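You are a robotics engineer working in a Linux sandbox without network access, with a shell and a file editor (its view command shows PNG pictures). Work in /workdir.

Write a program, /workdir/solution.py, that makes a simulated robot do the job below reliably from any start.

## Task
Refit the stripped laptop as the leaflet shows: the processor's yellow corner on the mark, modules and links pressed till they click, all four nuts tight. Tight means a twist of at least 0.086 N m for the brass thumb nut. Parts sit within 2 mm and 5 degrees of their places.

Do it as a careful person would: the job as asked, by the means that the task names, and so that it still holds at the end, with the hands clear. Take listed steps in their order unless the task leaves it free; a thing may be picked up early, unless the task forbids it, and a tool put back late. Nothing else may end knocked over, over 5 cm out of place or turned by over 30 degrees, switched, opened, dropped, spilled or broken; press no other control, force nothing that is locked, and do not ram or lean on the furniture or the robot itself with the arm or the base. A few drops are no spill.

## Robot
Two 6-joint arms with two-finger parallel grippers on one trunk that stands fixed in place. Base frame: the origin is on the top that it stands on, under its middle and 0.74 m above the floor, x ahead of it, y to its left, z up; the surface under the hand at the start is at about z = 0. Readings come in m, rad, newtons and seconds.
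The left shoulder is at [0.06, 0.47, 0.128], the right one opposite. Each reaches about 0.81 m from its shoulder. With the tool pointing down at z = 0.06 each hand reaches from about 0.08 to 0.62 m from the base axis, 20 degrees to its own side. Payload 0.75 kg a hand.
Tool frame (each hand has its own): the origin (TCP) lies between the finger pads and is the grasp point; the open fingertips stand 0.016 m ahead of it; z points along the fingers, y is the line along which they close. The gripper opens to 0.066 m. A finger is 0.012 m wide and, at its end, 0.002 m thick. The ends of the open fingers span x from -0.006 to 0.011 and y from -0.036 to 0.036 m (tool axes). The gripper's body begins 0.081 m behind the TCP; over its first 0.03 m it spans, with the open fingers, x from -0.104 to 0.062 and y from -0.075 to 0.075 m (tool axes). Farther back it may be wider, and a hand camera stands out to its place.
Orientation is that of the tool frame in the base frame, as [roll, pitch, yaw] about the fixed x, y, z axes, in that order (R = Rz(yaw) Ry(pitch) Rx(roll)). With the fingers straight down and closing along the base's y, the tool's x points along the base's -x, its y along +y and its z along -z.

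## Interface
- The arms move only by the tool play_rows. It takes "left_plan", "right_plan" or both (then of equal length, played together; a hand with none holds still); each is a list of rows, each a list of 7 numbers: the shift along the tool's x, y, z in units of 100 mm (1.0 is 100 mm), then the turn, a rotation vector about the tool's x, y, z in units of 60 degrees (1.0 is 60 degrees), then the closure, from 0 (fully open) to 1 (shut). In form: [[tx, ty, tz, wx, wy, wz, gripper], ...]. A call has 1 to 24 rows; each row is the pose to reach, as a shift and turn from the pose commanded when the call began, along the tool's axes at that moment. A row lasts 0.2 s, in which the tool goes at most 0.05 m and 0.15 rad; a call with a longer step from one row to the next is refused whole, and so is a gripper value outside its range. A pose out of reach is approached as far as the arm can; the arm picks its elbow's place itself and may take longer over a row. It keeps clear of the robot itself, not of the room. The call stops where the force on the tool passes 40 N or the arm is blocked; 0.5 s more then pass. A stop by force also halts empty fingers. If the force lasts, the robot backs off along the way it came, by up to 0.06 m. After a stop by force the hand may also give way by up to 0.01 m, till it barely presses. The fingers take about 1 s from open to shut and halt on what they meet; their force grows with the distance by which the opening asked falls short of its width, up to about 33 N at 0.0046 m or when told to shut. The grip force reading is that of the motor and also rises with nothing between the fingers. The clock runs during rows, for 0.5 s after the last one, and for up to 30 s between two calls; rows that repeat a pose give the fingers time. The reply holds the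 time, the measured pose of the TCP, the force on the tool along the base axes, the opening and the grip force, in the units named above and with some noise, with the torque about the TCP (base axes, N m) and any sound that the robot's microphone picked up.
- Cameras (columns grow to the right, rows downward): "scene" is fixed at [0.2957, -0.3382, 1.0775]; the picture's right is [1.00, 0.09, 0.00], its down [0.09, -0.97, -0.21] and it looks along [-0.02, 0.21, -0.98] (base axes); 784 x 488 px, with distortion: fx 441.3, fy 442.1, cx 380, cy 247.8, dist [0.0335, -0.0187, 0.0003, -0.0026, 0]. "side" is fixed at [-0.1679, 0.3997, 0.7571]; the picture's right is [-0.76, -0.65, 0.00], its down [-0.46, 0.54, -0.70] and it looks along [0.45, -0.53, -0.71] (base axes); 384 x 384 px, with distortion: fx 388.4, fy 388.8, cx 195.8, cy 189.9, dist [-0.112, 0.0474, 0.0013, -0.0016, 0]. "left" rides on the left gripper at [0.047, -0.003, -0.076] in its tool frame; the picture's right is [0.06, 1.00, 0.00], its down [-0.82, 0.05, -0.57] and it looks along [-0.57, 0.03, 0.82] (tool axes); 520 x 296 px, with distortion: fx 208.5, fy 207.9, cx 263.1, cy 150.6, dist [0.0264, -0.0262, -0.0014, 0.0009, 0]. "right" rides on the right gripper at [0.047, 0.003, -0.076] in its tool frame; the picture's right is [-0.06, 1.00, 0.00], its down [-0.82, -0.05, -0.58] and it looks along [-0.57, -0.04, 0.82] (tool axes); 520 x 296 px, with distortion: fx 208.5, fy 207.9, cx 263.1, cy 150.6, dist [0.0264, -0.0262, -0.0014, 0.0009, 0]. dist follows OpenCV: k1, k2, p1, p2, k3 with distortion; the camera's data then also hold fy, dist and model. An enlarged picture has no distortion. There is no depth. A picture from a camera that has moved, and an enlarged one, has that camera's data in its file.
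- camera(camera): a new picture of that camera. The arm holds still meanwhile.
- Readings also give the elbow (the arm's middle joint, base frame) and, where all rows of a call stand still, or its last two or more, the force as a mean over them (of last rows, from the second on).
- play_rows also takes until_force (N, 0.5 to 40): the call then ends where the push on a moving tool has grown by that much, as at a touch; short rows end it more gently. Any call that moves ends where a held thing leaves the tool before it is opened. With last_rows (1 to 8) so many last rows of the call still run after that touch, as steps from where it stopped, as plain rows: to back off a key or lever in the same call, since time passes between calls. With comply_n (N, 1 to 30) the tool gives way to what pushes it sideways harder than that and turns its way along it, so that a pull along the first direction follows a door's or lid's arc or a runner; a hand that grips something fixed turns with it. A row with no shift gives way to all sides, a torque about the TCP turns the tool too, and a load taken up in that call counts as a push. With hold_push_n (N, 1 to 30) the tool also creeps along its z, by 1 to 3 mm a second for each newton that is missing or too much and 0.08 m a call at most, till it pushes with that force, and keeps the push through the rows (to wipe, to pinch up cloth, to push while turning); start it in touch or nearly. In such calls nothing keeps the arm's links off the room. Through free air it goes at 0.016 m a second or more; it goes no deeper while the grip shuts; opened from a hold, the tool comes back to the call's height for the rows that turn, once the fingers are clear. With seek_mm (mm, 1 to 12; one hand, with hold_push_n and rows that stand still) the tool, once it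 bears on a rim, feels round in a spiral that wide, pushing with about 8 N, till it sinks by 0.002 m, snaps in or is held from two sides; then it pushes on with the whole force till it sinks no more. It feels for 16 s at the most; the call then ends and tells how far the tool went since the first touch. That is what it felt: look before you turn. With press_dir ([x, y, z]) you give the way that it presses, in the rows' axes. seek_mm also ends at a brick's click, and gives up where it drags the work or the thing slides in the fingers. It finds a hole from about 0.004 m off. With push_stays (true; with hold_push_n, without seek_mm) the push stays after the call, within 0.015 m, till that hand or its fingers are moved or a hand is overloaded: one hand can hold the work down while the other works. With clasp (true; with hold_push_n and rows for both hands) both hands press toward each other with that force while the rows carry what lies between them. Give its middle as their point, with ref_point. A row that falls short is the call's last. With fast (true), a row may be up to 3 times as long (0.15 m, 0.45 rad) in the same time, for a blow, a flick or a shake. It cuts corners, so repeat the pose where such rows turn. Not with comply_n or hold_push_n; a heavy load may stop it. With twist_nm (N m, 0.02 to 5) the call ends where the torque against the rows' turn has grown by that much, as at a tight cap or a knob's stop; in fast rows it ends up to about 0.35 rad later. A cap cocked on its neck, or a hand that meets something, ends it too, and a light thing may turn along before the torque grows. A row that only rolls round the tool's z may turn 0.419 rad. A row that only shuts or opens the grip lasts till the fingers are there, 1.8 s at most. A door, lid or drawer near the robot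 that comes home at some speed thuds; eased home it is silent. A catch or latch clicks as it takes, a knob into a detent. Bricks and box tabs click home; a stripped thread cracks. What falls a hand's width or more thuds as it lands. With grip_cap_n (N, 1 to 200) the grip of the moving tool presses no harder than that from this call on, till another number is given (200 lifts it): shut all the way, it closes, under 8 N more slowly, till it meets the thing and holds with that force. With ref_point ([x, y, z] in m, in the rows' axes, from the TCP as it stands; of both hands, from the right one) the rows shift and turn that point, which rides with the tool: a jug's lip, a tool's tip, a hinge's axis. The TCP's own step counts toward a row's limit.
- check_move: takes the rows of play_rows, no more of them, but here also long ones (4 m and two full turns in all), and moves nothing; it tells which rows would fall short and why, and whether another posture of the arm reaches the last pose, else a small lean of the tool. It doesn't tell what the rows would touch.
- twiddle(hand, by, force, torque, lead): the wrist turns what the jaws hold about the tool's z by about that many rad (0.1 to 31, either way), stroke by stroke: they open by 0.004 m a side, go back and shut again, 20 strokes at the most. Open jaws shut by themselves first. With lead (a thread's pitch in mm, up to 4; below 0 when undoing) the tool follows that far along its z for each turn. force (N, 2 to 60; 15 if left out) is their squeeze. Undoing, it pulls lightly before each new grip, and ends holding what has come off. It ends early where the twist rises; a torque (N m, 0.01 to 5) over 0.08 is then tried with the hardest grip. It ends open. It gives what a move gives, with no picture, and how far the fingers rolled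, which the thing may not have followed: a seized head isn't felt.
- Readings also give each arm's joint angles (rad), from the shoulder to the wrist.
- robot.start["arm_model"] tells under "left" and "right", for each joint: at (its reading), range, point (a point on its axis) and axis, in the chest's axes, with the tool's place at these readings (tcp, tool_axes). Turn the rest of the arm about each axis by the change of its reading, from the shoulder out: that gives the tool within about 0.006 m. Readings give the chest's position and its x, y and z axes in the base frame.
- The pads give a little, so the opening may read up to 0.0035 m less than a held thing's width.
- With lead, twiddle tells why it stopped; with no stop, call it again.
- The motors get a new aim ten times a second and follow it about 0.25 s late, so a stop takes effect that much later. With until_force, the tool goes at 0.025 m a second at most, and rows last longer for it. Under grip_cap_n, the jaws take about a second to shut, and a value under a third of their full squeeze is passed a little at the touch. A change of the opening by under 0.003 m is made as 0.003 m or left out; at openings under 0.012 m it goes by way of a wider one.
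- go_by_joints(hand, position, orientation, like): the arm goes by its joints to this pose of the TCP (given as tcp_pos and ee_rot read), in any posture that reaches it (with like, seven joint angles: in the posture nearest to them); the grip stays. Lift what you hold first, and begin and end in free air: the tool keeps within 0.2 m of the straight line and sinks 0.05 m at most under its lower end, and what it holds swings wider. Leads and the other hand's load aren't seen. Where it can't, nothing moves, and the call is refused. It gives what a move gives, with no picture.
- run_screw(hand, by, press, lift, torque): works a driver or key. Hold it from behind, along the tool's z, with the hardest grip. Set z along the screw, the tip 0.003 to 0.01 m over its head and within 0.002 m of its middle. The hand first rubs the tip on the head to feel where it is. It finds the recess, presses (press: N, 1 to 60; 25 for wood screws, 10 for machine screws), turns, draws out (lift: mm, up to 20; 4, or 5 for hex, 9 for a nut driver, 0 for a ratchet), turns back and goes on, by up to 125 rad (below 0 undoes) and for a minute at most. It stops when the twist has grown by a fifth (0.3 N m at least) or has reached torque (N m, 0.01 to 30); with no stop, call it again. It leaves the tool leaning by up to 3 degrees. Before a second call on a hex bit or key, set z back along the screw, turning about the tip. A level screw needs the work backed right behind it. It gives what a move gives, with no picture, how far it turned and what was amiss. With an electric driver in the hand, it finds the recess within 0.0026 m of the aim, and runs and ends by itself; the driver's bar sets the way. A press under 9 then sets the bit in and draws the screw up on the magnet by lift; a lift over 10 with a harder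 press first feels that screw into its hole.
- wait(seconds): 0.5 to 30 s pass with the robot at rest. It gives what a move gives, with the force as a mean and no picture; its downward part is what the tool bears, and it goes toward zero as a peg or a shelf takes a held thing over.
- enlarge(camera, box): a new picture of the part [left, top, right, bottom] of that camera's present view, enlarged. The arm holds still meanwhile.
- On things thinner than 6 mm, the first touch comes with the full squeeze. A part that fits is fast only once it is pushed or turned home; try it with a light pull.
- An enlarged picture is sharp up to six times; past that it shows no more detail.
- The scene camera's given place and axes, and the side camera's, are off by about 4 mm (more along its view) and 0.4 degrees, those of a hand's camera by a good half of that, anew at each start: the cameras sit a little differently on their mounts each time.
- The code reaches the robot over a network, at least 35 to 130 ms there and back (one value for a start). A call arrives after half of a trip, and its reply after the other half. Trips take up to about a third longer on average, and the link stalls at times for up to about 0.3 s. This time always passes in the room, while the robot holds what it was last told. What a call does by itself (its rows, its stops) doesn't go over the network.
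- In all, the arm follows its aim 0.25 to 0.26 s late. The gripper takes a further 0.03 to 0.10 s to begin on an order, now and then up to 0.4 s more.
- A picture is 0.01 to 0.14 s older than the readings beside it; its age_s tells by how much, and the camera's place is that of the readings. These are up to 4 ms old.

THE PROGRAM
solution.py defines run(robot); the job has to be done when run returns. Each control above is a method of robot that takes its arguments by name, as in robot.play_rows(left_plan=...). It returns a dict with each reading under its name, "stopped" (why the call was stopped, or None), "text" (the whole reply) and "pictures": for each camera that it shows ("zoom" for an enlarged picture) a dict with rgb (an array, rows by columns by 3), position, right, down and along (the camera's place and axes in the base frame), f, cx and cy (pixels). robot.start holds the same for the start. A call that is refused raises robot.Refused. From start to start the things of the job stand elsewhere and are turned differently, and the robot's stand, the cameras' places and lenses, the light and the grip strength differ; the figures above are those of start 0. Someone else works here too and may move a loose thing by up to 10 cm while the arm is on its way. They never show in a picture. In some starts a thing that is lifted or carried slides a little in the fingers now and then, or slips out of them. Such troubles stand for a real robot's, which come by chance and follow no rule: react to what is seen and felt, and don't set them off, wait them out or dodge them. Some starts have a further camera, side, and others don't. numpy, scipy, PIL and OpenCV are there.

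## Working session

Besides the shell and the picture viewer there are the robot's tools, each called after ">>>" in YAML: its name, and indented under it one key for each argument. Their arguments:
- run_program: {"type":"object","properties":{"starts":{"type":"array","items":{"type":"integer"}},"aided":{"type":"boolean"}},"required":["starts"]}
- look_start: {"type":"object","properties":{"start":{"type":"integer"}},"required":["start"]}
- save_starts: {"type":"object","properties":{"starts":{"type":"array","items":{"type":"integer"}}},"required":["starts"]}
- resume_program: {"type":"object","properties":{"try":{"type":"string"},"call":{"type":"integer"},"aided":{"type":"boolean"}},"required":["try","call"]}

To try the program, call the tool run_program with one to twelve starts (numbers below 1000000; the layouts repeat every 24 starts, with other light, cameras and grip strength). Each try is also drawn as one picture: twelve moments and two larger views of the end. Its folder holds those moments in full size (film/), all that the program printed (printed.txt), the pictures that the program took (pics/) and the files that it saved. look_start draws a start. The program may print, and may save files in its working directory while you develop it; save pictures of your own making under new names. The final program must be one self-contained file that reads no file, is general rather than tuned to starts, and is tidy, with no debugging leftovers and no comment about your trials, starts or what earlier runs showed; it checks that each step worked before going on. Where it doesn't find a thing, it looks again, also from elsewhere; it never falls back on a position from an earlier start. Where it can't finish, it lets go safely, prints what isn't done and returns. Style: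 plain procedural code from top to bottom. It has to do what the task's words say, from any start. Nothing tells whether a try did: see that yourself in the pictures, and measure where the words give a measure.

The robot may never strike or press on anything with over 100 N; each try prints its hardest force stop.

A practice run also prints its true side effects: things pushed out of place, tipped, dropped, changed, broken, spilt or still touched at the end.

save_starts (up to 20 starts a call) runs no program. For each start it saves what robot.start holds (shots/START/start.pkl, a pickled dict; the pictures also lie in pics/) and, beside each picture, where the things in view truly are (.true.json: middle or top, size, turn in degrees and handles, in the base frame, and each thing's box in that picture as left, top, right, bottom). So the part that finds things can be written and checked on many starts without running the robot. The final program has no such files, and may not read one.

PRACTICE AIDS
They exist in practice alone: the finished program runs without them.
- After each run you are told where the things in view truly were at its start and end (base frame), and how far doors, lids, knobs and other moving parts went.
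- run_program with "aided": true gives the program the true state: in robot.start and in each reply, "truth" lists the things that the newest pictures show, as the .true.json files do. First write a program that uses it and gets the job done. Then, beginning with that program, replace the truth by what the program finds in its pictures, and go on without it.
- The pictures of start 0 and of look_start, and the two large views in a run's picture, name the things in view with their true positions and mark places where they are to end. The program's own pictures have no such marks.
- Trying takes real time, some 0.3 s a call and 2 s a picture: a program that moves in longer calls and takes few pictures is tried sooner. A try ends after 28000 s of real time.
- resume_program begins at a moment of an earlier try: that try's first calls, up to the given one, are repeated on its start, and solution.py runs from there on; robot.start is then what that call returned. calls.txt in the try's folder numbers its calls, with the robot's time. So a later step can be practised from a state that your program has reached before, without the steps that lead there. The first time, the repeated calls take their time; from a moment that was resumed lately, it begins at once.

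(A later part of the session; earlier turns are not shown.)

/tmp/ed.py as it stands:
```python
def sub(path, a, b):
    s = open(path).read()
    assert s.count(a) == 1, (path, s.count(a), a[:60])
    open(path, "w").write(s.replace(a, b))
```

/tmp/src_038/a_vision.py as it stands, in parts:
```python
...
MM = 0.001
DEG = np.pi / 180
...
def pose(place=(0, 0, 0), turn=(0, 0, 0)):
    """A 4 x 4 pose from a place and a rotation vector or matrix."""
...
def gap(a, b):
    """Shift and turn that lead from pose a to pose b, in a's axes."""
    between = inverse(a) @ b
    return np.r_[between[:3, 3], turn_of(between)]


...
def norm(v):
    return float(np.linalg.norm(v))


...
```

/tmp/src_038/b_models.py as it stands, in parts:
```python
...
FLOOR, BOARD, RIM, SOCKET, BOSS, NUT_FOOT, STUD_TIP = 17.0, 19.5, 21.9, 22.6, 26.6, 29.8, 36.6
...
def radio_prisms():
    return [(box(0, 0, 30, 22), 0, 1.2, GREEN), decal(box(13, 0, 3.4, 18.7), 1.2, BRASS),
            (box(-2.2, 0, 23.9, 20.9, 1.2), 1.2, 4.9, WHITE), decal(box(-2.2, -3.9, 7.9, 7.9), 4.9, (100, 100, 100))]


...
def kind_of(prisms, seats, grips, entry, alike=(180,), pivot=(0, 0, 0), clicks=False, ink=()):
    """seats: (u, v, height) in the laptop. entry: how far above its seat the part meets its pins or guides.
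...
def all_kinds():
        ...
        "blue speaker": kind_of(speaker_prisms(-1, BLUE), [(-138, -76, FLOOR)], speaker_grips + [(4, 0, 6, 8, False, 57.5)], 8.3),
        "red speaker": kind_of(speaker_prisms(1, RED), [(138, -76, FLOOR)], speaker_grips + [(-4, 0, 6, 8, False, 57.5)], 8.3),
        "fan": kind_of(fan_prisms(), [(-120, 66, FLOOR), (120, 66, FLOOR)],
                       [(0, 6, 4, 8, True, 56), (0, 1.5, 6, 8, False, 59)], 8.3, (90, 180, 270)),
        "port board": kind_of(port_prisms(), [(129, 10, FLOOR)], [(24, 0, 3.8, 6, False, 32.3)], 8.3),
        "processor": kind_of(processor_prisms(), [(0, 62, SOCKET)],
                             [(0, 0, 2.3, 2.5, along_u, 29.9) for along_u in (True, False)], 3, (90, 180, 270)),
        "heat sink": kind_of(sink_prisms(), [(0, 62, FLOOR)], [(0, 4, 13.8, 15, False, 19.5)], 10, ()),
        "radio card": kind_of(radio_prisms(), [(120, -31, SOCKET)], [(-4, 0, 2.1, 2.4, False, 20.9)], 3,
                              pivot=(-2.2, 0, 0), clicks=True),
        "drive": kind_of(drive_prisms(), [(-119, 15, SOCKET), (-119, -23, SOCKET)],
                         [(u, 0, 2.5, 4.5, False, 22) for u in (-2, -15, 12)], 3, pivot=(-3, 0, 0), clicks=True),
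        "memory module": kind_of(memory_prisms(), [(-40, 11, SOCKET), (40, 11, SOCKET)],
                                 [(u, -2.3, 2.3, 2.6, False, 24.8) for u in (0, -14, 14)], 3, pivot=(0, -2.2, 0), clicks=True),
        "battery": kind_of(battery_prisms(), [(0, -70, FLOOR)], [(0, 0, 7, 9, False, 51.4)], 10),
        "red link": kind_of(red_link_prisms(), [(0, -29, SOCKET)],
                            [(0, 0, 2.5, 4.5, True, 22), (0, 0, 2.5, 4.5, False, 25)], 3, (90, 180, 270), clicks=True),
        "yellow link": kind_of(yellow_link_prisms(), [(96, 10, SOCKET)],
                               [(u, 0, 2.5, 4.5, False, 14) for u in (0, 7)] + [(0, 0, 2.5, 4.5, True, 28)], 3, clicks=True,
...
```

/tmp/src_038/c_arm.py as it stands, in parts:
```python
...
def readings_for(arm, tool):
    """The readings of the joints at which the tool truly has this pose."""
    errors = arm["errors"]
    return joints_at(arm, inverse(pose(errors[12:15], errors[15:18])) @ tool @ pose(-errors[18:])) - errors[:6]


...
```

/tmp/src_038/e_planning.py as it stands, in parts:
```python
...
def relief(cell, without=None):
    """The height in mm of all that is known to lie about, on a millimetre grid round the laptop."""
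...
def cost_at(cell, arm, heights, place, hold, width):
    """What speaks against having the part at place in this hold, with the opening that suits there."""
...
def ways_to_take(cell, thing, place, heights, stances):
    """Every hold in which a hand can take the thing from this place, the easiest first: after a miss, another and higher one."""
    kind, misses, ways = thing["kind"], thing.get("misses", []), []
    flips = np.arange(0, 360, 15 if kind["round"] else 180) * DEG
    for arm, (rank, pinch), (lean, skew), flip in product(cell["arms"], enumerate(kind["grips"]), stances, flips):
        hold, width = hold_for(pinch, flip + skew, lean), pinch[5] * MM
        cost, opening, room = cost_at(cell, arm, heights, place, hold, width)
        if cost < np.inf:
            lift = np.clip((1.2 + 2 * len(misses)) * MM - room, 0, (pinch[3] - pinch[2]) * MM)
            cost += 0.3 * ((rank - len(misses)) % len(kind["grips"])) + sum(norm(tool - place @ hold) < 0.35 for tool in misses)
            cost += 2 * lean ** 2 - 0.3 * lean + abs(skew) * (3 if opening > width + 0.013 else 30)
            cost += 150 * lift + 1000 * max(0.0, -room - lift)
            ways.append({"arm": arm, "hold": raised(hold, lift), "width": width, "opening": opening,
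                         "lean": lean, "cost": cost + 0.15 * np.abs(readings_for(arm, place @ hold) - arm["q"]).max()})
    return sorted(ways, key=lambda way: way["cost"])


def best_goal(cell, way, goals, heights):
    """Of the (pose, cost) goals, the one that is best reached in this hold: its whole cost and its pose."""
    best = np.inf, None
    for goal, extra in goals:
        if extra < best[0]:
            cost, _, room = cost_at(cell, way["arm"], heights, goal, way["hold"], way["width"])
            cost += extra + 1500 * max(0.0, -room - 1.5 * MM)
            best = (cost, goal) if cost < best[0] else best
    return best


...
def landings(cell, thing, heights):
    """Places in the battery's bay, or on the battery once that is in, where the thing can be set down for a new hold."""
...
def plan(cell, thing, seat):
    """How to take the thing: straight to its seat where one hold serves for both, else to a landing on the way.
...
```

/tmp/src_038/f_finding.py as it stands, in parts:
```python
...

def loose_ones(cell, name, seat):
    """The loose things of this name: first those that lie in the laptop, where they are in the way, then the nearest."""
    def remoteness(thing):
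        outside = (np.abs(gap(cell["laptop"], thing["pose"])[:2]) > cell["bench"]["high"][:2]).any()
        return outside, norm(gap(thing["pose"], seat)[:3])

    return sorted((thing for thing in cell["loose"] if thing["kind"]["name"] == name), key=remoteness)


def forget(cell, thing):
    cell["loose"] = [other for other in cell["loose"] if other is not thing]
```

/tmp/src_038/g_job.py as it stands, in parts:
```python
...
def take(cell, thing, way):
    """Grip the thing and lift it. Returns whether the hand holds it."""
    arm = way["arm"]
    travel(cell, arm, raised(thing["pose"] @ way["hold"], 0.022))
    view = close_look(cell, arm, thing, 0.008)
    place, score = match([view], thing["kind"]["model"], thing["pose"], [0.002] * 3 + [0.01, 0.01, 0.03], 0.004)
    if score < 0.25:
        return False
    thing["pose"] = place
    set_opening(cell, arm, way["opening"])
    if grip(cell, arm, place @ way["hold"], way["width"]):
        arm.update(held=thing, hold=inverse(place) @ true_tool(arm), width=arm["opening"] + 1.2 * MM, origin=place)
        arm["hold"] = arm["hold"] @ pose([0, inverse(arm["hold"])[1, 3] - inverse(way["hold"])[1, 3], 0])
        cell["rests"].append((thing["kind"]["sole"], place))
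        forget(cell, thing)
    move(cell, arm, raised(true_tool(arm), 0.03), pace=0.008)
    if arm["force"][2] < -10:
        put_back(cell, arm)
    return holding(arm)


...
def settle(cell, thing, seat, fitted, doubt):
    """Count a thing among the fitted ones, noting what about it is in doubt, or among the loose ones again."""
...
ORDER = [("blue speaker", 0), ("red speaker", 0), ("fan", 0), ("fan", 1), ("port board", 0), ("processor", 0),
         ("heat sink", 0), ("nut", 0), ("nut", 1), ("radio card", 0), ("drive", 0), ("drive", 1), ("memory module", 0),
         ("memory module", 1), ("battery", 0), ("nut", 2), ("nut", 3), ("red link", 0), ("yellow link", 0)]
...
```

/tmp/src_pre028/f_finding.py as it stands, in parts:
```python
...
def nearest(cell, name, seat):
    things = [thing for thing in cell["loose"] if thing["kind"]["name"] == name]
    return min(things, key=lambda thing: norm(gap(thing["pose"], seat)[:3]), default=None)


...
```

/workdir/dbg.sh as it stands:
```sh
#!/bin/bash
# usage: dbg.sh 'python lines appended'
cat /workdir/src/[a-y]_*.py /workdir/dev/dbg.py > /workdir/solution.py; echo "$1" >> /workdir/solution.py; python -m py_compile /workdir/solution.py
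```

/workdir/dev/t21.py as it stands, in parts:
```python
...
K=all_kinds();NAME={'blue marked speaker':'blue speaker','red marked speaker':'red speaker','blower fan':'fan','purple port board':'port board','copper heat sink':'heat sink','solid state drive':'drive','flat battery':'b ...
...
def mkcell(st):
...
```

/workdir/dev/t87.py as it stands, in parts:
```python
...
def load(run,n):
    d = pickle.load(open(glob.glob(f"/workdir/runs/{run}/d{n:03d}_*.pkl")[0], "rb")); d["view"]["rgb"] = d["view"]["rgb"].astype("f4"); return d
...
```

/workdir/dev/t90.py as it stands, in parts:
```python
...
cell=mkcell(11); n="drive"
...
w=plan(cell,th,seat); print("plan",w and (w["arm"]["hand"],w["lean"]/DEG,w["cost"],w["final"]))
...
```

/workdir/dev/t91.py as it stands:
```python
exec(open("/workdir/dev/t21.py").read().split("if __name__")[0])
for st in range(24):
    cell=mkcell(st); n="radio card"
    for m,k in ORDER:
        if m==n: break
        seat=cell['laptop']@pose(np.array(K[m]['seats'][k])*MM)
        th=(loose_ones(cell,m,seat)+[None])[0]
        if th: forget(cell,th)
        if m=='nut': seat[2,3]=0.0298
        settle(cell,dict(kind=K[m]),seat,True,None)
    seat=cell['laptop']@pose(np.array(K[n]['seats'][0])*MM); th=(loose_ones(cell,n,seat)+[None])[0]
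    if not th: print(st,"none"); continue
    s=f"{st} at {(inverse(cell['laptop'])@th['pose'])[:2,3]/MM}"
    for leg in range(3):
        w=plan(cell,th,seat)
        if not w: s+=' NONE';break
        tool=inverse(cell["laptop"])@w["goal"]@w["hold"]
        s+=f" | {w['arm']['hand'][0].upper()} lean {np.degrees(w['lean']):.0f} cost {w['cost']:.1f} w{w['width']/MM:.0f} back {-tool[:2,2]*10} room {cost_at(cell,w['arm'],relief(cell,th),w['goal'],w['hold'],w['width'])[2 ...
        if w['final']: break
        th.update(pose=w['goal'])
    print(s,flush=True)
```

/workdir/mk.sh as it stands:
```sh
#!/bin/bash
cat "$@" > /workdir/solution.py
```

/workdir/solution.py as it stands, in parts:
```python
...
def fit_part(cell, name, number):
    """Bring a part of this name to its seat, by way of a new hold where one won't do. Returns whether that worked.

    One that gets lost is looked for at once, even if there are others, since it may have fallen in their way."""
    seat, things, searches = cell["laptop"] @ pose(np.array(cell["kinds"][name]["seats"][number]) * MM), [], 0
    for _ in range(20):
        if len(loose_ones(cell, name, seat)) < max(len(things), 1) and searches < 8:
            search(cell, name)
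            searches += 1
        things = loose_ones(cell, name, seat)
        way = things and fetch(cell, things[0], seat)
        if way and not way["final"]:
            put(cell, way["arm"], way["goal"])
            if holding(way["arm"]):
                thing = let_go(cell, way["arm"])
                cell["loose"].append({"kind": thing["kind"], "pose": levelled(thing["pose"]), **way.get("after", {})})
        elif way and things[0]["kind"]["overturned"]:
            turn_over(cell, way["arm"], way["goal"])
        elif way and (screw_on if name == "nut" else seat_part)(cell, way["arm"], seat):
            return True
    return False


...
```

```bash
cd /workdir && cat > dev/t92.py <<'E'
import glob,json
run="038_start83"
calls=[l.split() for l in open(f"runs/{run}/calls.txt")]
files=sorted(glob.glob(f"runs/{run}/pics/*zoom*.json"),key=lambda f:int(f.split("/")[-1].split("_")[0]))
k=0;out=[]
for c in calls:
    if c[3]=="enlarge":
        f=files[k];k+=1;d=json.load(open(f));n=int(f.split("/")[-1].split("_")[0])
        if n>1600:
            p=d["position"]
            out.append("S" if p[2]>0.9 else f" {n}@{float(c[1]):.0f}({p[0]:.2f},{p[1]:.2f},{p[2]:.2f})")
    elif c[3]=="check_move" and out: out.append("C")
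print("".join(out))
E
python dev/t92.py; cat > dev/t93.py <<'E'
exec(open("/workdir/dev/t90.py").read().split("w=plan(")[0])
for leaf in ((-0.033,0.222),(0,0.26)):
  for p in ([0.508,-0.287,0.008],[0.510,-0.274,0.009],[0.513,-0.287,0.009]):
    for yaw in (-np.pi/2,np.pi/2):
        cell["leaflet"]=leaf; th["pose"]=pose(p,[0,0,yaw]); w=plan(cell,th,seat); print(leaf,p,"plan",w and (w["arm"]["hand"],w["lean"]/DEG,w["cost"],w["final"]))
E
python dev/t93.py
```

```text
 1608@2087(0.27,-0.15,0.15) 1610@2088(0.27,-0.15,0.15) 1628@2104(0.28,-0.15,0.17) 1630@2105(0.28,-0.15,0.17) 1637@2117(0.23,-0.15,0.14) 1652@2131(0.23,-0.15,0.15) 1654@2132(0.23,-0.15,0.15)CCC 1662@2139(0.48,-0.30,0.18)CCC 1668@2142(0.48,-0.28,0.15) 1683@2158(0.33,0.08,0.15) 1685@2159(0.33,0.08,0.15) 1699@2172(0.33,0.08,0.17) 1701@2173(0.33,0.08,0.17) 1709@2186(0.28,0.07,0.14) 1732@2206(0.28,0.07,0.15) 1734@2208(0.28,0.07,0.15)CCCCC 1746@2219(0.47,-0.48,0.14)CC 1751@2222(0.47,-0.47,0.11) 1771@2250(0.47,-0.21,0.29)SSSSSSSSSSSSSSSSSS 1805@2283(0.54,-0.20,0.29) 1811@2293(0.37,-0.19,0.30) 1817@2301(0.53,-0.36,0.29) 1822@2308(0.37,-0.34,0.30) 1828@2318(0.46,-0.05,0.28) 1834@2330(0.39,-0.04,0.30) 1839@2338(0.22,-0.19,0.30) 1844@2342(0.22,-0.34,0.30) 1849@2347(0.23,-0.03,0.30) 1854@2356(0.52,-0.50,0.29) 1859@2362(0.37,-0.49,0.29) 1867@2374(0.45,0.11,0.29) 1873@2386(0.38,0.10,0.29) 1880@2396(0.22,-0.49,0.29) 1885@2401(0.07,-0.18,0.30) 1892@2410(0.22,0.10,0.29) 1900@2420(0.11,-0.27,0.28) 1905@2426(0.16,-0.04,0.29) 1912@2438(0.54,0.26,0.30) 1917@2446(0.37,0.26,0.29) 1922@2451(0.15,0.10,0.29) 1927@2456(0.22,0.26,0.29) 1932@2460(0.07,0.26,0.29) 1937@2466(0.54,0.40,0.29) 1942@2472(0.37,0.40,0.29) 1947@2477(0.22,0.41,0.29) 1952@2481(0.12,0.34,0.28) 1957@2485(0.15,0.28,0.29)SSSSSSSSS 1975@2501(0.21,0.49,0.29)SSSSSSSSS 1993@2515(0.21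,0.49,0.29)SSSSSSSSSSSSSSSSSS 2026@2543(0.22,0.41,0.29) 2032@2548(0.11,0.34,0.28) 2037@2555(0.37,0.41,0.29) 2042@2561(0.22,0.25,0.29) 2047@2566(0.07,0.26,0.29) 2052@2573(0.37,0.25,0.29) 2057@2580(0.53,0.40,0.29) 2062@2588(0.22,0.11,0.29) 2067@2597(0.54,0.26,0.30) 2072@2606(0.15,0.11,0.28) 2077@2612(0.38,0.10,0.29) 2081@2618(0.39,0.11,0.29)SSSSSSSSSSSSSSSSSS 2114@2652(0.38,0.10,0.29) 2119@2661(0.37,0.26,0.29) 2125@2671(0.45,0.11,0.29) 2132@2683(0.22,0.10,0.29) 2139@2694(0.38,-0.04,0.30) 2146@2708(0.53,0.26,0.30) 2151@2717(0.22,0.26,0.29) 2159@2731(0.46,-0.05,0.29) 2165@2744(0.23,-0.03,0.30) 2172@2754(0.37,0.40,0.29) 2177@2761(0.15,0.10,0.28) 2184@2771(0.37,-0.19,0.30) 2191@2783(0.53,0.40,0.29) 2196@2791(0.22,0.41,0.29) 2201@2797(0.07,0.26,0.29) 2209@2810(0.54,-0.20,0.29) 2215@2823(0.16,-0.04,0.29) 2221@2828(0.22,-0.19,0.30) 2228@2838(0.12,0.34,0.28) 2235@2848(0.07,-0.18,0.30) 2240@2854(0.37,-0.34,0.30) 2245@2862(0.53,-0.35,0.29) 2250@2870(0.22,-0.34,0.30) 2255@2877(0.11,-0.27,0.28) 2260@2884(0.37,-0.49,0.29) 2265@2891(0.52,-0.50,0.29) 2270@2898(0.22,-0.48,0.29) 2274@2903(0.23,-0.48,0.29)SSSSSSSSSSSSSSSSSS 2307@2932(0.22,-0.49,0.29) 2312@2937(0.37,-0.49,0.29) 2317@2943(0.22,-0.34,0.30) 2322@2949(0.37,-0.34,0.29) 2327@2955(0.11,-0.28,0.29) 2332@2962(0.52,-0.50,0.29) 2337@2970(0.22,-0.19,0.30) 2343@2978(0.53,-0.35,0.29) 2348@2986(0.37,-0.19,0.30) 2353@2993(0.07,-0.18,0.30) 2359@3004(0.54,-0.20,0.29) 2365@3017(0.23,-0.03,0.30) 2370@3024(0.39,-0.04,0.30) 2375@3031(0.16,-0.04,0.29) 2381@3042(0.46,-0.05,0.28) 2389@3058(0.22,0.10,0.29) 2394@3064(0.38,0.10,0.29) 2399@3073(0.15,0.10,0.28) 2405@3084(0.45,0.11,0.29) 2410@3089(0.47,0.11,0.30)SSSSSSSSSSSSSSSSSS 2444@3128(0.45,0.11,0.29) 2451@3141(0.38,0.10,0.30) 2459@3158(0.45,-0.05,0.28) 2467@3175(0.54,0.26,0.29) 2474@3188(0.39,-0.04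,0.30) 2481@3200(0.37,0.25,0.30) 2486@3206(0.22,0.10,0.29) 2493@3217(0.23,-0.03,0.30) 2500@3228(0.22,0.25,0.29) 2508@3242(0.54,-0.20,0.29) 2516@3256(0.53,0.40,0.29) 2523@3266(0.37,-0.19,0.30) 2530@3276(0.37,0.40,0.30) 2537@3285(0.22,-0.19,0.30) 2544@3294(0.22,0.41,0.29) 2549@3300(0.15,0.10,0.28) 2557@3311(0.16,-0.04,0.29) 2564@3321(0.07,0.26,0.29) 2571@3333(0.53,-0.35,0.29) 2576@3341(0.37,-0.34,0.30) 2581@3347(0.07,-0.18,0.30) 2588@3357(0.12,0.34,0.28) 2595@3366(0.22,-0.34,0.30) 2600@3373(0.11,-0.27,0.29) 2605@3380(0.52,-0.50,0.29) 2610@3387(0.37,-0.49,0.29) 2615@3392(0.22,-0.49,0.29) 2619@3397(0.23,-0.49,0.29)SSSSSSSSSSSSSSSSSS 2652@3426(0.22,-0.49,0.29) 2657@3431(0.37,-0.49,0.29) 2662@3437(0.22,-0.34,0.30) 2667@3443(0.37,-0.34,0.29) 2672@3449(0.11,-0.27,0.29) 2677@3456(0.52,-0.50,0.29) 2682@3463(0.22,-0.19,0.30) 2687@3471(0.53,-0.35,0.29) 2693@3479(0.37,-0.19,0.30) 2698@3487(0.07,-0.18,0.30) 2704@3498(0.54,-0.20,0.29) 2710@3511(0.23,-0.03,0.30) 2715@3517(0.39,-0.04,0.30) 2720@3525(0.16,-0.04,0.29) 2726@3536(0.46,-0.05,0.28) 2734@3551(0.22,0.10,0.29) 2739@3559(0.38,0.10,0.29) 2744@3567(0.15,0.11,0.28) 2750@3578(0.45,0.11,0.29) 2756@3588(0.22,0.26,0.29) 2761@3594(0.37,0.25,0.29) 2766@3600(0.07,0.25,0.29) 2771@3610(0.54,0.26,0.30) 2776@3618(0.22,0.41,0.29) 2781@3623(0.37,0.40,0.29) 2786@3630(0.12,0.34,0.28) 2791@3640(0.54,0.40,0.29)
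(-0.033, 0.222)
(-0.033, 0.222) [0.508, -0.287, 0.008] plan ('right', np.float64(42.0), np.float64(3.3351078802265475), True)
(-0.033, 0.222) [0.508, -0.287, 0.008] plan ('right', np.float64(42.0), np.float64(3.3351078802265466), True)
(-0.033, 0.222) [0.51, -0.274, 0.009] plan ('right', np.float64(42.0), np.float64(3.332579587652949), True)
(-0.033, 0.222) [0.51, -0.274, 0.009] plan ('right', np.float64(42.0), np.float64(3.332579587652948), True)
(-0.033, 0.222) [0.513, -0.287, 0.009] plan ('right', np.float64(42.0), np.float64(3.3313197637428207), True)
(-0.033, 0.222) [0.513, -0.287, 0.009] plan ('right', np.float64(42.0), np.float64(3.33131976374282), True)
(0, 0.26) [0.508, -0.287, 0.008] plan ('right', np.float64(42.0), np.float64(3.4794114886926746), True)
(0, 0.26) [0.508, -0.287, 0.008] plan ('right', np.float64(42.0), np.float64(3.4794114886926737), True)
(0, 0.26) [0.51, -0.274, 0.009] plan ('right', np.float64(42.0), np.float64(3.6247515254600646), True)
(0, 0.26) [0.51, -0.274, 0.009] plan ('right', np.float64(42.0), np.float64(3.6247515254600637), True)
(0, 0.26) [0.513, -0.287, 0.009] plan ('right', np.float64(42.0), np.float64(3.65916549915121), True)
(0, 0.26) [0.513, -0.287, 0.009] plan ('right', np.float64(42.0), np.float64(3.659165499151209), True)
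```

```bash
cd /workdir && cat > dev/t94.py <<'E'
exec(open("/workdir/dev/t21.py").read().split("if __name__")[0])
for st in map(int,sys.argv[1:]):
    cell=mkcell(st);out=[]
    for n,k in ORDER:
        u,v,z=K[n]['seats'][k];seat=cell['laptop']@pose(np.array([u,v,z])*MM)
        th=(loose_ones(cell,n,seat)+[None])[0]
        if th and n!="nut":
            s=n.split()[0][:4]+n.split()[-1][0]+':';room=0
            for leg in range(3):
                w=plan(cell,th,seat)
                if not w: s+='NONE';break
                room=cost_at(cell,w['arm'],relief(cell,th),w['goal'],w['hold'],w['width'])[2]/MM
                s+=f"{w['arm']['hand'][0].upper()}{np.degrees(w['lean']):.0f}({w['cost']:.1f},r{room:.1f})"
                if w['final']: break
                th.update(pose=w['goal']); th.update(w.get('after',{}))
            if room<1.0 or "radio" in n: out.append(s)
        if th: forget(cell,th)
        if n=='nut': seat[2,3]=0.0298
        settle(cell,dict(kind=K[n]),seat,True,None)
    print(st,*out,flush=True)
E
time python dev/t94.py 0 1 6 10 21 13
```

```text
0 blues:L0(0.8,r-1.0) reds:R10(0.1,r-1.0) radic:R35(2.6,r-0.6) redl:R28(3.2,r-2.9) yelll:R35(2.5,r0.8)
1 blues:L0(0.1,r-1.0) reds:R0(0.3,r-1.0) radic:L35(1.0,r1.6)
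6 reds:R10(0.1,r-1.0) radic:L10(2.8,r2.0)R10(0.1,r1.2)
10 blues:L10(0.2,r-1.0) reds:R20(1.5,r0.0) radic:R35(2.6,r-0.6)
21 blues:L35(4.9,r2.0)L10(0.2,r-1.0) reds:R20(1.5,r0.0) radic:L35(0.9,r1.6)
13 blues:L10(0.1,r-1.0) reds:R0(0.2,r-1.0) radic:L35(1.0,r1.6)
real	0m16.569s
user	0m16.636s
sys	0m0.124s
```

```bash
cd /workdir && cat > /tmp/e1.py <<'E'
exec(open("/tmp/ed.py").read())
sub("src/g_job.py",'''        cell["rests"].append((thing["kind"]["sole"], place))
''','''        cell["rests"] += [] if in_laptop(cell, place) else [(thing["kind"]["sole"], place)]
''')
sub("src/f_finding.py",'''def loose_ones(cell, name, seat):
    """The loose things of this name: first those that lie in the laptop, where they are in the way, then the nearest."""
    def remoteness(thing):
        outside = (np.abs(gap(cell["laptop"], thing["pose"])[:2]) > cell["bench"]["high"][:2]).any()
        return outside, norm(gap(thing["pose"], seat)[:3])

    return sorted((thing for thing in cell["loose"] if thing["kind"]["name"] == name), key=remoteness)
''','''def in_laptop(cell, place):
    return (np.abs(gap(cell["laptop"], place)[:2]) < cell["bench"]["high"][:2]).all()


def loose_ones(cell, name, seat):
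    """The loose things of this name: first those that lie in the laptop, where they are in the way, then the nearest."""
    return sorted((thing for thing in cell["loose"] if thing["kind"]["name"] == name),
                  key=lambda thing: (not in_laptop(cell, thing["pose"]), norm(gap(thing["pose"], seat)[:3])))
''')
sub("src/e_planning.py",'''                         "lean": lean, "cost": cost + 0.15 * np.abs(readings_for(arm, place @ hold) - arm["q"]).max()})''',
'''                         "lean": lean, "shallow": pinch[3] - pinch[2] < 1,
                         "cost": cost + 0.15 * np.abs(readings_for(arm, place @ hold) - arm["q"]).max()})''')
sub("src/e_planning.py",'''            cost += extra + 1500 * max(0.0, -room - 1.5 * MM)
''','''            cost += extra + 1500 * max(0.0, -room - 1.5 * MM) + 3 * (way["shallow"] and room < 0)
''')
sub("src/b_models.py",'''        "radio card": kind_of(radio_prisms(), [(120, -31, SOCKET)], [(-4, 0, 2.1, 2.4, False, 20.9)], 3,
                              pivot=(-2.2, 0, 0), clicks=True),''','''        "radio card": kind_of(radio_prisms(), [(120, -31, SOCKET)],
                              [(-4, 0, 2.1, 2.4, False, 20.9), (-2.2, 0, 2.1, 2.4, True, 23.9)], 3,
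                              pivot=(-2.2, 0, 0), clicks=True),''')
E
python /tmp/e1.py && python dev/t91.py
```

```text
0 at [-330.  -36.] | L lean 20 cost 3.0 w21 back [-2.4  2.4] room 2.0 | R lean 10 cost 0.1 w21 back [ 1.7 -0. ] room 1.2
1 at [-330.  -36.] | L lean 35 cost 1.0 w21 back [-5.7  0. ] room 1.6
2 at [-330.  -36.] | L lean 35 cost 1.0 w21 back [-5.7  0. ] room 1.6
3 at [-330.  -36.] | L lean 35 cost 1.0 w21 back [-5.7  0. ] room 1.6
4 at [-330.  -36.] | L lean 35 cost 1.0 w21 back [-5.7  0. ] room 1.6
5 at [-330.  -36.] | L lean 35 cost 1.0 w21 back [-5.7  0. ] room 1.6
6 at [-330.  -36.] | L lean 10 cost 2.8 w21 back [0.  1.7] room 2.0 | R lean 10 cost 0.1 w21 back [ 1.7 -0. ] room 1.2
7 at [-330.  -36.] | L lean 10 cost 2.8 w21 back [-1.2  1.2] room 2.0 | R lean 10 cost 0.1 w21 back [ 1.7 -0. ] room 1.2
8 at [-330.  -36.] | L lean 10 cost 2.8 w21 back [-1.2  1.2] room 2.0 | R lean 10 cost 0.1 w21 back [ 1.7 -0. ] room 1.2
9 at [-330.  -36.] | L lean 35 cost 1.0 w21 back [-5.7  0. ] room 1.6
10 at [-330.  -36.] | L lean 20 cost 3.0 w21 back [-2.4  2.4] room 2.0 | R lean 10 cost 0.1 w21 back [ 1.7 -0. ] room 1.2
11 at [-330.  -36.] | L lean 35 cost 1.0 w21 back [-5.7  0. ] room 1.6
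12 at [-330.  -36.] | L lean 35 cost 1.0 w21 back [-5.7  0. ] room 1.6
13 at [-330.  -36.] | L lean 35 cost 1.0 w21 back [-5.7  0. ] room 1.6
14 at [-330.  -36.] | L lean 35 cost 1.0 w21 back [-5.7  0. ] room 1.6
15 at [-330.  -36.] | L lean 35 cost 1.0 w21 back [-5.7  0. ] room 1.6
16 at [-330.  -36.] | L lean 20 cost 3.0 w21 back [-2.4  2.4] room 2.0 | R lean 10 cost 0.1 w21 back [ 1.7 -0. ] room 1.2
17 at [-330.  -36.] | L lean 35 cost 1.0 w21 back [-5.7  0. ] room 1.6
18 at [-330.  -36.] | L lean 35 cost 1.0 w21 back [-5.7  0. ] room 1.6
19 at [-330.  -36.] | L lean 35 cost 1.0 w21 back [-5.7  0. ] room 1.6
20 at [-330.  -36.] | L lean 35 cost 1.0 w21 back [-5.7  0. ] room 1.6
21 at [-330.  -36.] | L lean 35 cost 0.9 w21 back [-5.7  0. ] room 1.6
22 at [-330.  -36.] | L lean 35 cost 1.0 w21 back [-5.7  0. ] room 1.6
23 at [-330.  -36.] | L lean 10 cost 2.8 w21 back [-1.2  1.2] room 2.0 | R lean 10 cost 0.1 w21 back [ 1.7 -0. ] room 1.2
```

```bash
cd /workdir && cat > dev/t95.py <<'E'
exec(open("/workdir/dev/t90.py").read().split("w=plan(")[0])
for z in (17.2,17.6):
    cell["rests"]=[(K["processor"]["sole"],cell["laptop"]@pose([0,-0.07,z*MM],[0,0,0.3]))]
    th["pose"]=pose([0.508,-0.287,0.008],[0,0,np.pi/2]); w=plan(cell,th,seat); print(z,len(landings(cell,th,relief(cell,th))),"plan",w and (w["arm"]["hand"],w["lean"]/DEG,w["cost"],w["final"]))
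E
python dev/t95.py
```

```text
(-0.033, 0.222)
17.2 6 plan ('right', np.float64(42.0), np.float64(3.3351078802265466), True)
17.6 0 plan None
```

```bash
cd /workdir && ./dbg.sh '
ORDER[:] = [("radio card",0)]
_ak = all_kinds
def all_kinds():
    k = _ak(); k["radio card"]["grips"] = k["radio card"]["grips"][1:]; return k
SAVE = 1' && sed -i 's/searches < 8/searches < 2/; s/for _ in range(20):/for _ in range(5):/' solution.py
```

```text
(no output)
```

>>> run_program:
  starts: [58,33]
  aided: true

```text
start 58: the program ran to its end; ended at 218 s after 173 calls; force stops 0; side effects: none; picture: runs/039_start58/film.png
truly, at the start (base frame, m): blower fan middle [0.394, 0.091, 0.014], turned -90.0 degrees; blue marked speaker middle [0.207, 0.12, 0.014], turned 169.0 degrees; blower fan middle [0.339, -0.349, 0.014], turned -76.0 degrees; red marked speaker middle [0.082, -0.268, 0.006], turned 7.0 degrees; processor middle [0.381, -0.456, 0.017], turned -90.0 degrees; copper heat sink middle [0.464, -0.141, 0.017], turned -90.0 degrees; purple port board middle [0.306, -0.455, 0.02], turned -90.0 degrees; flat battery middle [0.474, 0.159, 0.015], turned -90.0 degrees; memory module middle [0.393, 0.189, 0.018], turned -90.0 degrees; solid state drive middle [0.473, -0.381, 0.019], turned -90.0 degrees; memory module middle [0.331, 0.189, 0.018], turned -90.0 degrees; solid state drive middle [0.473, -0.496, 0.019], turned -90.0 degrees; radio card middle [0.269, 0.189, 0.018], turned -90.0 degrees; yellow link middle [0.262, -0.549, 0.012], turned 177.0 degrees; red link middle [0.199, -0.52, 0.012], turned 104.0 degrees; brass thumb nut middle [0.114, -0.06, 0.005], turned -16.0 degrees
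truly, at the end (base frame, m): blower fan middle [0.394, 0.091, 0.014], turned -90.0 degrees; blue marked speaker middle [0.207, 0.12, 0.014], turned 169.0 degrees; blower fan middle [0.339, -0.349, 0.014], turned -76.0 degrees; red marked speaker middle [0.082, -0.268, 0.006], turned 7.0 degrees; processor middle [0.381, -0.456, 0.017], turned -90.0 degrees; copper heat sink middle [0.464, -0.141, 0.017], turned -90.0 degrees; purple port board middle [0.306, -0.455, 0.02], turned -90.0 degrees; flat battery middle [0.474, 0.159, 0.015], turned -90.0 degrees; memory module middle [0.393, 0.189, 0.018], turned -90.0 degrees; solid state drive middle [0.473, -0.381, 0.019], turned -90.0 degrees; memory module middle [0.331, 0.189, 0.018], turned -90.0 degrees; solid state drive middle [0.473, -0.496, 0.019], turned -90.0 degrees; radio card middle [0.274, -0.261, 0.025], turned -90.0 degrees; yellow link middle [0.262, -0.549, 0.012], turned 177.0 degrees; red link middle [0.199, -0.52, 0.012], turned 104.0 degrees; brass thumb nut middle [0.114, -0.06, 0.005], turned -16.0 degrees
All parts are fitted.

start 33: the program ran to its end; ended at 215 s after 165 calls; force stops 0; side effects: none; picture: runs/039_start33/film.png
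truly, at the start (base frame, m): blower fan middle [0.394, 0.191, 0.014], turned -90.0 degrees; blue marked speaker middle [0.093, 0.258, 0.006], turned 132.0 degrees; blower fan middle [0.373, -0.251, 0.014], turned 160.0 degrees; red marked speaker middle [0.099, -0.031, 0.006], turned 80.0 degrees; processor middle [0.381, -0.356, 0.017], turned -90.0 degrees; copper heat sink middle [0.464, -0.041, 0.017], turned -90.0 degrees; purple port board middle [0.306, -0.355, 0.02], turned -90.0 degrees; flat battery middle [0.531, 0.291, 0.013], turned 3.0 degrees; memory module middle [0.393, 0.289, 0.018], turned -90.0 degrees; solid state drive middle [0.473, -0.281, 0.019], turned -90.0 degrees; memory module middle [0.331, 0.289, 0.018], turned -90.0 degrees; solid state drive middle [0.473, -0.396, 0.019], turned -90.0 degrees; radio card middle [0.269, 0.289, 0.018], turned -90.0 degrees; yellow link middle [0.377, -0.45, 0.012], turned -21.0 degrees; red link middle [0.192, -0.399, 0.012], turned 36.0 degrees; brass thumb nut middle [0.178, 0.153, 0.007], turned 89.0 degrees
truly, at the end (base frame, m): blower fan middle [0.394, 0.191, 0.014], turned -90.0 degrees; blue marked speaker middle [0.093, 0.258, 0.006], turned 132.0 degrees; blower fan middle [0.373, -0.251, 0.014], turned 160.0 degrees; red marked speaker middle [0.099, -0.031, 0.006], turned 80.0 degrees; processor middle [0.381, -0.356, 0.017], turned -90.0 degrees; copper heat sink middle [0.464, -0.041, 0.017], turned -90.0 degrees; purple port board middle [0.306, -0.355, 0.02], turned -90.0 degrees; flat battery middle [0.531, 0.291, 0.013], turned 3.0 degrees; memory module middle [0.393, 0.289, 0.018], turned -90.0 degrees; solid state drive middle [0.473, -0.281, 0.019], turned -90.0 degrees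; memory module middle [0.331, 0.289, 0.018], turned -90.0 degrees; solid state drive middle [0.473, -0.396, 0.019], turned -90.0 degrees; radio card middle [0.274, -0.161, 0.025], turned -90.0 degrees; yellow link middle [0.377, -0.45, 0.012], turned -21.0 degrees; red link middle [0.192, -0.399, 0.012], turned 36.0 degrees; brass thumb nut middle [0.178, 0.153, 0.007], turned 89.0 degrees
All parts are fitted.
```

```bash
cd /workdir; for s in 58 33; do sed -n '/=====/,$p' runs/039_start$s/log.txt | grep -v -E "opening|travel|learn|park|match other|steer|check_move" | cut -c1-190; done
```

```text
  70    111  ===== radio card 0
  72    111   plan radio card [-332.8 -33.5 7.1 h-0.0 t0.0] left lean 20 cost 2.9 final False open 40 hold [-2.2  3.9 18.1] goal [-65.0 -70.0 17.0 h45.0 t0.0] 2s
  79    125    recognise radiocard [-329.9 -35.8 15.3 h0.1 t0.1] s0.81 d [ 2.9 -2.3  8.1][0.  0.1 0.1] d032_rradiocard
  79    125   spot -> True
  81    125   plan radio card [-329.9 -35.8 15.3 h0.1 t0.1] left lean 20 cost 2.9 final False open 40 hold [-2.2  3.9 18.1] goal [-65.0 -70.0 17.0 h45.0 t0.0] 2s
  84    130    match radiocard [-329.9 -35.8 15.5 h0.0 t0.8] s0.83 d [ 0.  -0.   0.2][ 0.8 -0.  -0.1] d033_radiocard
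  93    138     lower 1 off [ 0.  -0.4  0.4] rot [-0.1  0.1  0.4] F [ 0.8 -0.5  1.4]
  94    140    grip -> True
  95    142   take -> True
 101    147    match radiocard [-65.4 -68.9 32.5 h45.0 t1.1] s0.80 d [ 0.   0.  -0.1][ 0.  -0.9  0.3] d035_radiocard
 114    158    lower 2 off [ 0.4 -0.2  0.5] rot [ 0.2  0.1 -0.1] F [ 2.1 -2.   9.1]
 114    158   put -> True
 118    162   plan radio card [-64.8 -69.6 17.5 h45.2 t0.0] right lean 0 cost 0.2 final True open 40 hold [-2.2  2.4 18.1] goal [120.0 -31.0 22.6 h0.0 t0.0] 0s
 125    173    recognise radiocard [-64.8 -70.4 18.4 h45.1 t0.2] s0.70 d [-0.5 -0.6  0.9][ 0.1  0.1 -0.1] d036_rradiocard
 125    173   spot -> True
 126    173   plan radio card [-64.8 -70.4 18.4 h45.1 t0.2] right lean 0 cost 0.0 final True open 40 hold [-2.2  2.4 18.1] goal [120.0 -31.0 22.6 h0.0 t0.0] 0s
 129    176    match radiocard [-65.1 -70.2 18.0 h45.1 t0.7] s0.72 d [-0.1  0.3 -0.4][-0.3  0.5  0. ] d037_radiocard
 139    185     lower 1 off [ 0.5 -0.1 -0.7] rot [-0.   0.1  0. ] F [0.7 0.3 2.5]
 140    187    grip -> True
 141    188   take -> True
 147    194    match radiocard [120.2 -28.9 41.2 h-0.0 t0.6] s0.64 d [-0.  -0.1 -0.4][-0.2  0.6  0.2] d039_radiocard
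 161    205      REPLY play_rows None {'heard': 'snap'}
 161    205    lower 3 off [-0.1  0.3  0.7] rot [-0.2 -0.  -0.1] F [-2.9 -1.2 13.8]
 161    205   put -> True
 169    213    match radiocard [120.0 -31.2 23.4 h-0.0 t0.5] s0.67 d [-0.  -0.2  0.8][ 0.2  0.5 -0. ] d041_radiocard
 169    213    match radiocard [120.0 -31.2 23.4 h-0.0 t0.5] s0.67 d [ 0.2 -0.2  0.1][ 0.2  0.3 -0.1] d042_radiocard
 169    213   inspect -> [0.2 0.8 0.  0.5]
 169    213   settle True None
 169    213  RESULT radio card 0 True [120.0 -31.2 23.4 h-0.0 t0.5] truth [ 274. -261.   25.] z[0.023, 0.028] yaw -90.0 tilt 0
 169    213  put_back -> None
 171    216  put_back -> None
 173    218  END
  71    111  ===== radio card 0
  72    111   plan radio card [-331.1 -35.3 12.7 h-0.0 t0.1] left lean 10 cost 2.7 final False open 40 hold [-2.2  3.1 18.3] goal [-35.0 -70.0 17.0 h0.0 t0.0] 2s
  79    125    recognise radiocard [-329.7 -36.2 15.0 h0.2 t0.1] s0.78 d [ 1.5 -0.8  2.3][ 0.1 -0.   0.2] d032_rradiocard
  79    125   spot -> True
  80    125   plan radio card [-329.7 -36.2 15.0 h0.2 t0.1] left lean 10 cost 2.7 final False open 40 hold [-2.2  3.1 18.3] goal [0.0 -70.0 17.0 h45.0 t0.0] 2s
  83    130    match radiocard [-329.8 -36.2 15.3 h0.1 t0.1] s0.77 d [-0.1  0.   0.3][ 0.  -0.  -0.1] d033_radiocard
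  92    138     lower 1 off [0.2 0.7 0. ] rot [-0.1  0.1 -0.3] F [ 0.2 -1.1  1.8]
  93    140    grip -> True
  94    142   take -> True
 100    147    match radiocard [-0.5 -70.6 32.1 h45.3 t1.1] s0.77 d [-0.  -0.1 -0. ][-0.7 -0.6  0.5] d035_radiocard
 108    154    lower 3 off [0.5 0.5 0.1] rot [0.1 0.2 0.1] F [0.7 2.8 9.7]
 108    154   put -> True
 112    158   plan radio card [-0.5 -69.5 17.1 h45.0 t0.0] right lean 0 cost 0.2 final True open 40 hold [-2.2  2.4 18.1] goal [120.0 -31.0 22.6 h0.0 t0.0] 0s
 119    170    recognise radiocard [-0.9 -69.5 18.2 h44.9 t0.2] s0.75 d [-0.3  0.3  1.1][ 0.   0.2 -0.1] d036_rradiocard
 119    170   spot -> True
 120    170   plan radio card [-0.9 -69.5 18.2 h44.9 t0.2] right lean 0 cost 0.0 final True open 40 hold [-2.2  2.4 18.1] goal [120.0 -31.0 22.6 h0.0 t0.0] 0s
 123    173    match radiocard [-0.9 -69.5 18.0 h44.9 t0.2] s0.83 d [ 0.  -0.  -0.1][-0.1 -0.   0. ] d037_radiocard
 132    181     lower 1 off [ 0.2 -0.3  0.4] rot [-0.1 -0.   0.2] F [0.2 1.2 2.3]
 133    183    grip -> True
 134    185   take -> True
 140    190    match radiocard [119.5 -29.8 40.8 h-0.4 t0.1] s0.75 d [ 0.  -0.3 -0.3][-0. -0.  0.] d039_radiocard
 153    201      REPLY play_rows None {'heard': 'snap'}
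 153    201    lower 3 off [ 0.2 -0.1  0.5] rot [-0.2 -0.1  0.1] F [-0.7 -3.5  7.2]
 153    201   put -> True
 161    209    match radiocard [119.9 -31.1 23.3 h-0.3 t0.1] s0.75 d [-0.1 -0.1  0.7][-0.1  0.1 -0.3] d041_radiocard
 161    209    match radiocard [119.9 -31.1 23.3 h-0.3 t0.1] s0.75 d [-0.2 -0.3  0.3][-0.2 -0.2 -0.2] d042_radiocard
 161    209   inspect -> [0.1 0.7 0.3 0.1]
 161    209   settle True None
 161    209  RESULT radio card 0 True [119.9 -31.1 23.3 h-0.3 t0.1] truth [ 274. -161.   25.] z[0.023, 0.028] yaw -90.0 tilt 0
 161    209  put_back -> None
 163    213  put_back -> None
 165    215  END
```

```bash
cd /workdir && for d in runs/03[5-7]_start*; do echo $d $(grep -c -E "plan " $d/log.txt) $(grep -E "RESULT" $d/log.txt | cut -c12-60 | tr '\n' ';'); done; sed -n '/^SAVE = 2/,$p' $(ls -d runs/037_start* | head -1)/solution.py; ./mk.sh src/[a-y]_*.py; wc solution.py; diff /tmp/solution_038.py solution.py; cp solution.py /tmp/solution_040.py; cp -r src /tmp/src_040
```

```text
runs/035_start12 17 RESULT processor 0 False None None; RESULT radio card 0 False None None; RESULT drive 0 True [-118.9 15.0 22.8 h-0.1 t0.; RESULT memory module 0 True [-39.8 11.3 22.8 h-;
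runs/035_start3 17 RESULT processor 0 True [-0.3 62.0 22.5 h-0.0 t; RESULT radio card 0 False None None; RESULT drive 0 True [-118.9 15.0 22.8 h-0.5 t0.; RESULT memory module 0 True [-40.5 10.8 23.5 h-;
runs/036_start12 5 RESULT radio card 0 False None None;
runs/036_start3 6 RESULT processor 0 True [0.2 61.7 22.5 h0.1 t0.; RESULT drive 0 True [-119.1 15.1 22.9 h-0.6 t0.;
runs/037_start12 5 RESULT radio card 0 True [120.5 -30.9 23.2 h-0.;
runs/037_start5 4 RESULT memory module 0 True [-40.0 10.7 22.4 h-;
SAVE = 2

ORDER[:] = [("memory module", 0)] if START % 2 else [("radio card", 0)]
_fp = fit_part
def _flip(cell, thing, seat):
    heights = relief(cell, thing)
    way = best_way(cell, thing, thing["pose"], topplings(cell, thing, heights), heights, STEEP)
    return way and dict(way, final=True)
def fit_part(cell, name, number):
    seat = cell["laptop"] @ pose(np.array(cell["kinds"][name]["seats"][number]) * MM)
    things = loose_ones(cell, name, seat)
    if things:
        th = things[0]; keep = plan
        globals()["plan"] = _flip
        way = fetch(cell, th, seat)
        globals()["plan"] = keep
        log("FLIP", name, bool(way), way and _p(way["goal"]))
        if way:
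            turn_over(cell, way["arm"], way["goal"])
            _save("dropped", look(cell, way["arm"]))
            log("FLIPPED", _truth(name, way["goal"]))
            if name == "memory module":
                cell["fitted"] += [t for t in cell["loose"] if t["kind"]["name"] == name]
                cell["loose"] = [t for t in cell["loose"] if t["kind"]["name"] != name]
    r = _fp(cell, name, number)
    if not r: log("GAVE UP", name)
    return r

 1774 12153 91719 solution.py
514c514,515
<         "radio card": kind_of(radio_prisms(), [(120, -31, SOCKET)], [(-4, 0, 2.1, 2.4, False, 20.9)], 3,
---
>         "radio card": kind_of(radio_prisms(), [(120, -31, SOCKET)],
>                               [(-4, 0, 2.1, 2.4, False, 20.9), (-2.2, 0, 2.1, 2.4, True, 23.9)], 3,
1033c1034,1035
<                          "lean": lean, "cost": cost + 0.15 * np.abs(readings_for(arm, place @ hold) - arm["q"]).max()})
---
>                          "lean": lean, "shallow": pinch[3] - pinch[2] < 1,
>                          "cost": cost + 0.15 * np.abs(readings_for(arm, place @ hold) - arm["q"]).max()})
1043c1045
<             cost += extra + 1500 * max(0.0, -room - 1.5 * MM)
---
>             cost += extra + 1500 * max(0.0, -room - 1.5 * MM) + 3 * (way["shallow"] and room < 0)
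1372a1375,1378
> def in_laptop(cell, place):
>     return (np.abs(gap(cell["laptop"], place)[:2]) < cell["bench"]["high"][:2]).all()
> 
> 
1375,1379c1381,1382
<     def remoteness(thing):
<         outside = (np.abs(gap(cell["laptop"], thing["pose"])[:2]) > cell["bench"]["high"][:2]).any()
<         return outside, norm(gap(thing["pose"], seat)[:3])
< 
<     return sorted((thing for thing in cell["loose"] if thing["kind"]["name"] == name), key=remoteness)
---
>     return sorted((thing for thing in cell["loose"] if thing["kind"]["name"] == name),
>                   key=lambda thing: (not in_laptop(cell, thing["pose"]), norm(gap(thing["pose"], seat)[:3])))
1433c1436
<         cell["rests"].append((thing["kind"]["sole"], place))
---
>         cell["rests"] += [] if in_laptop(cell, place) else [(thing["kind"]["sole"], place)]
```

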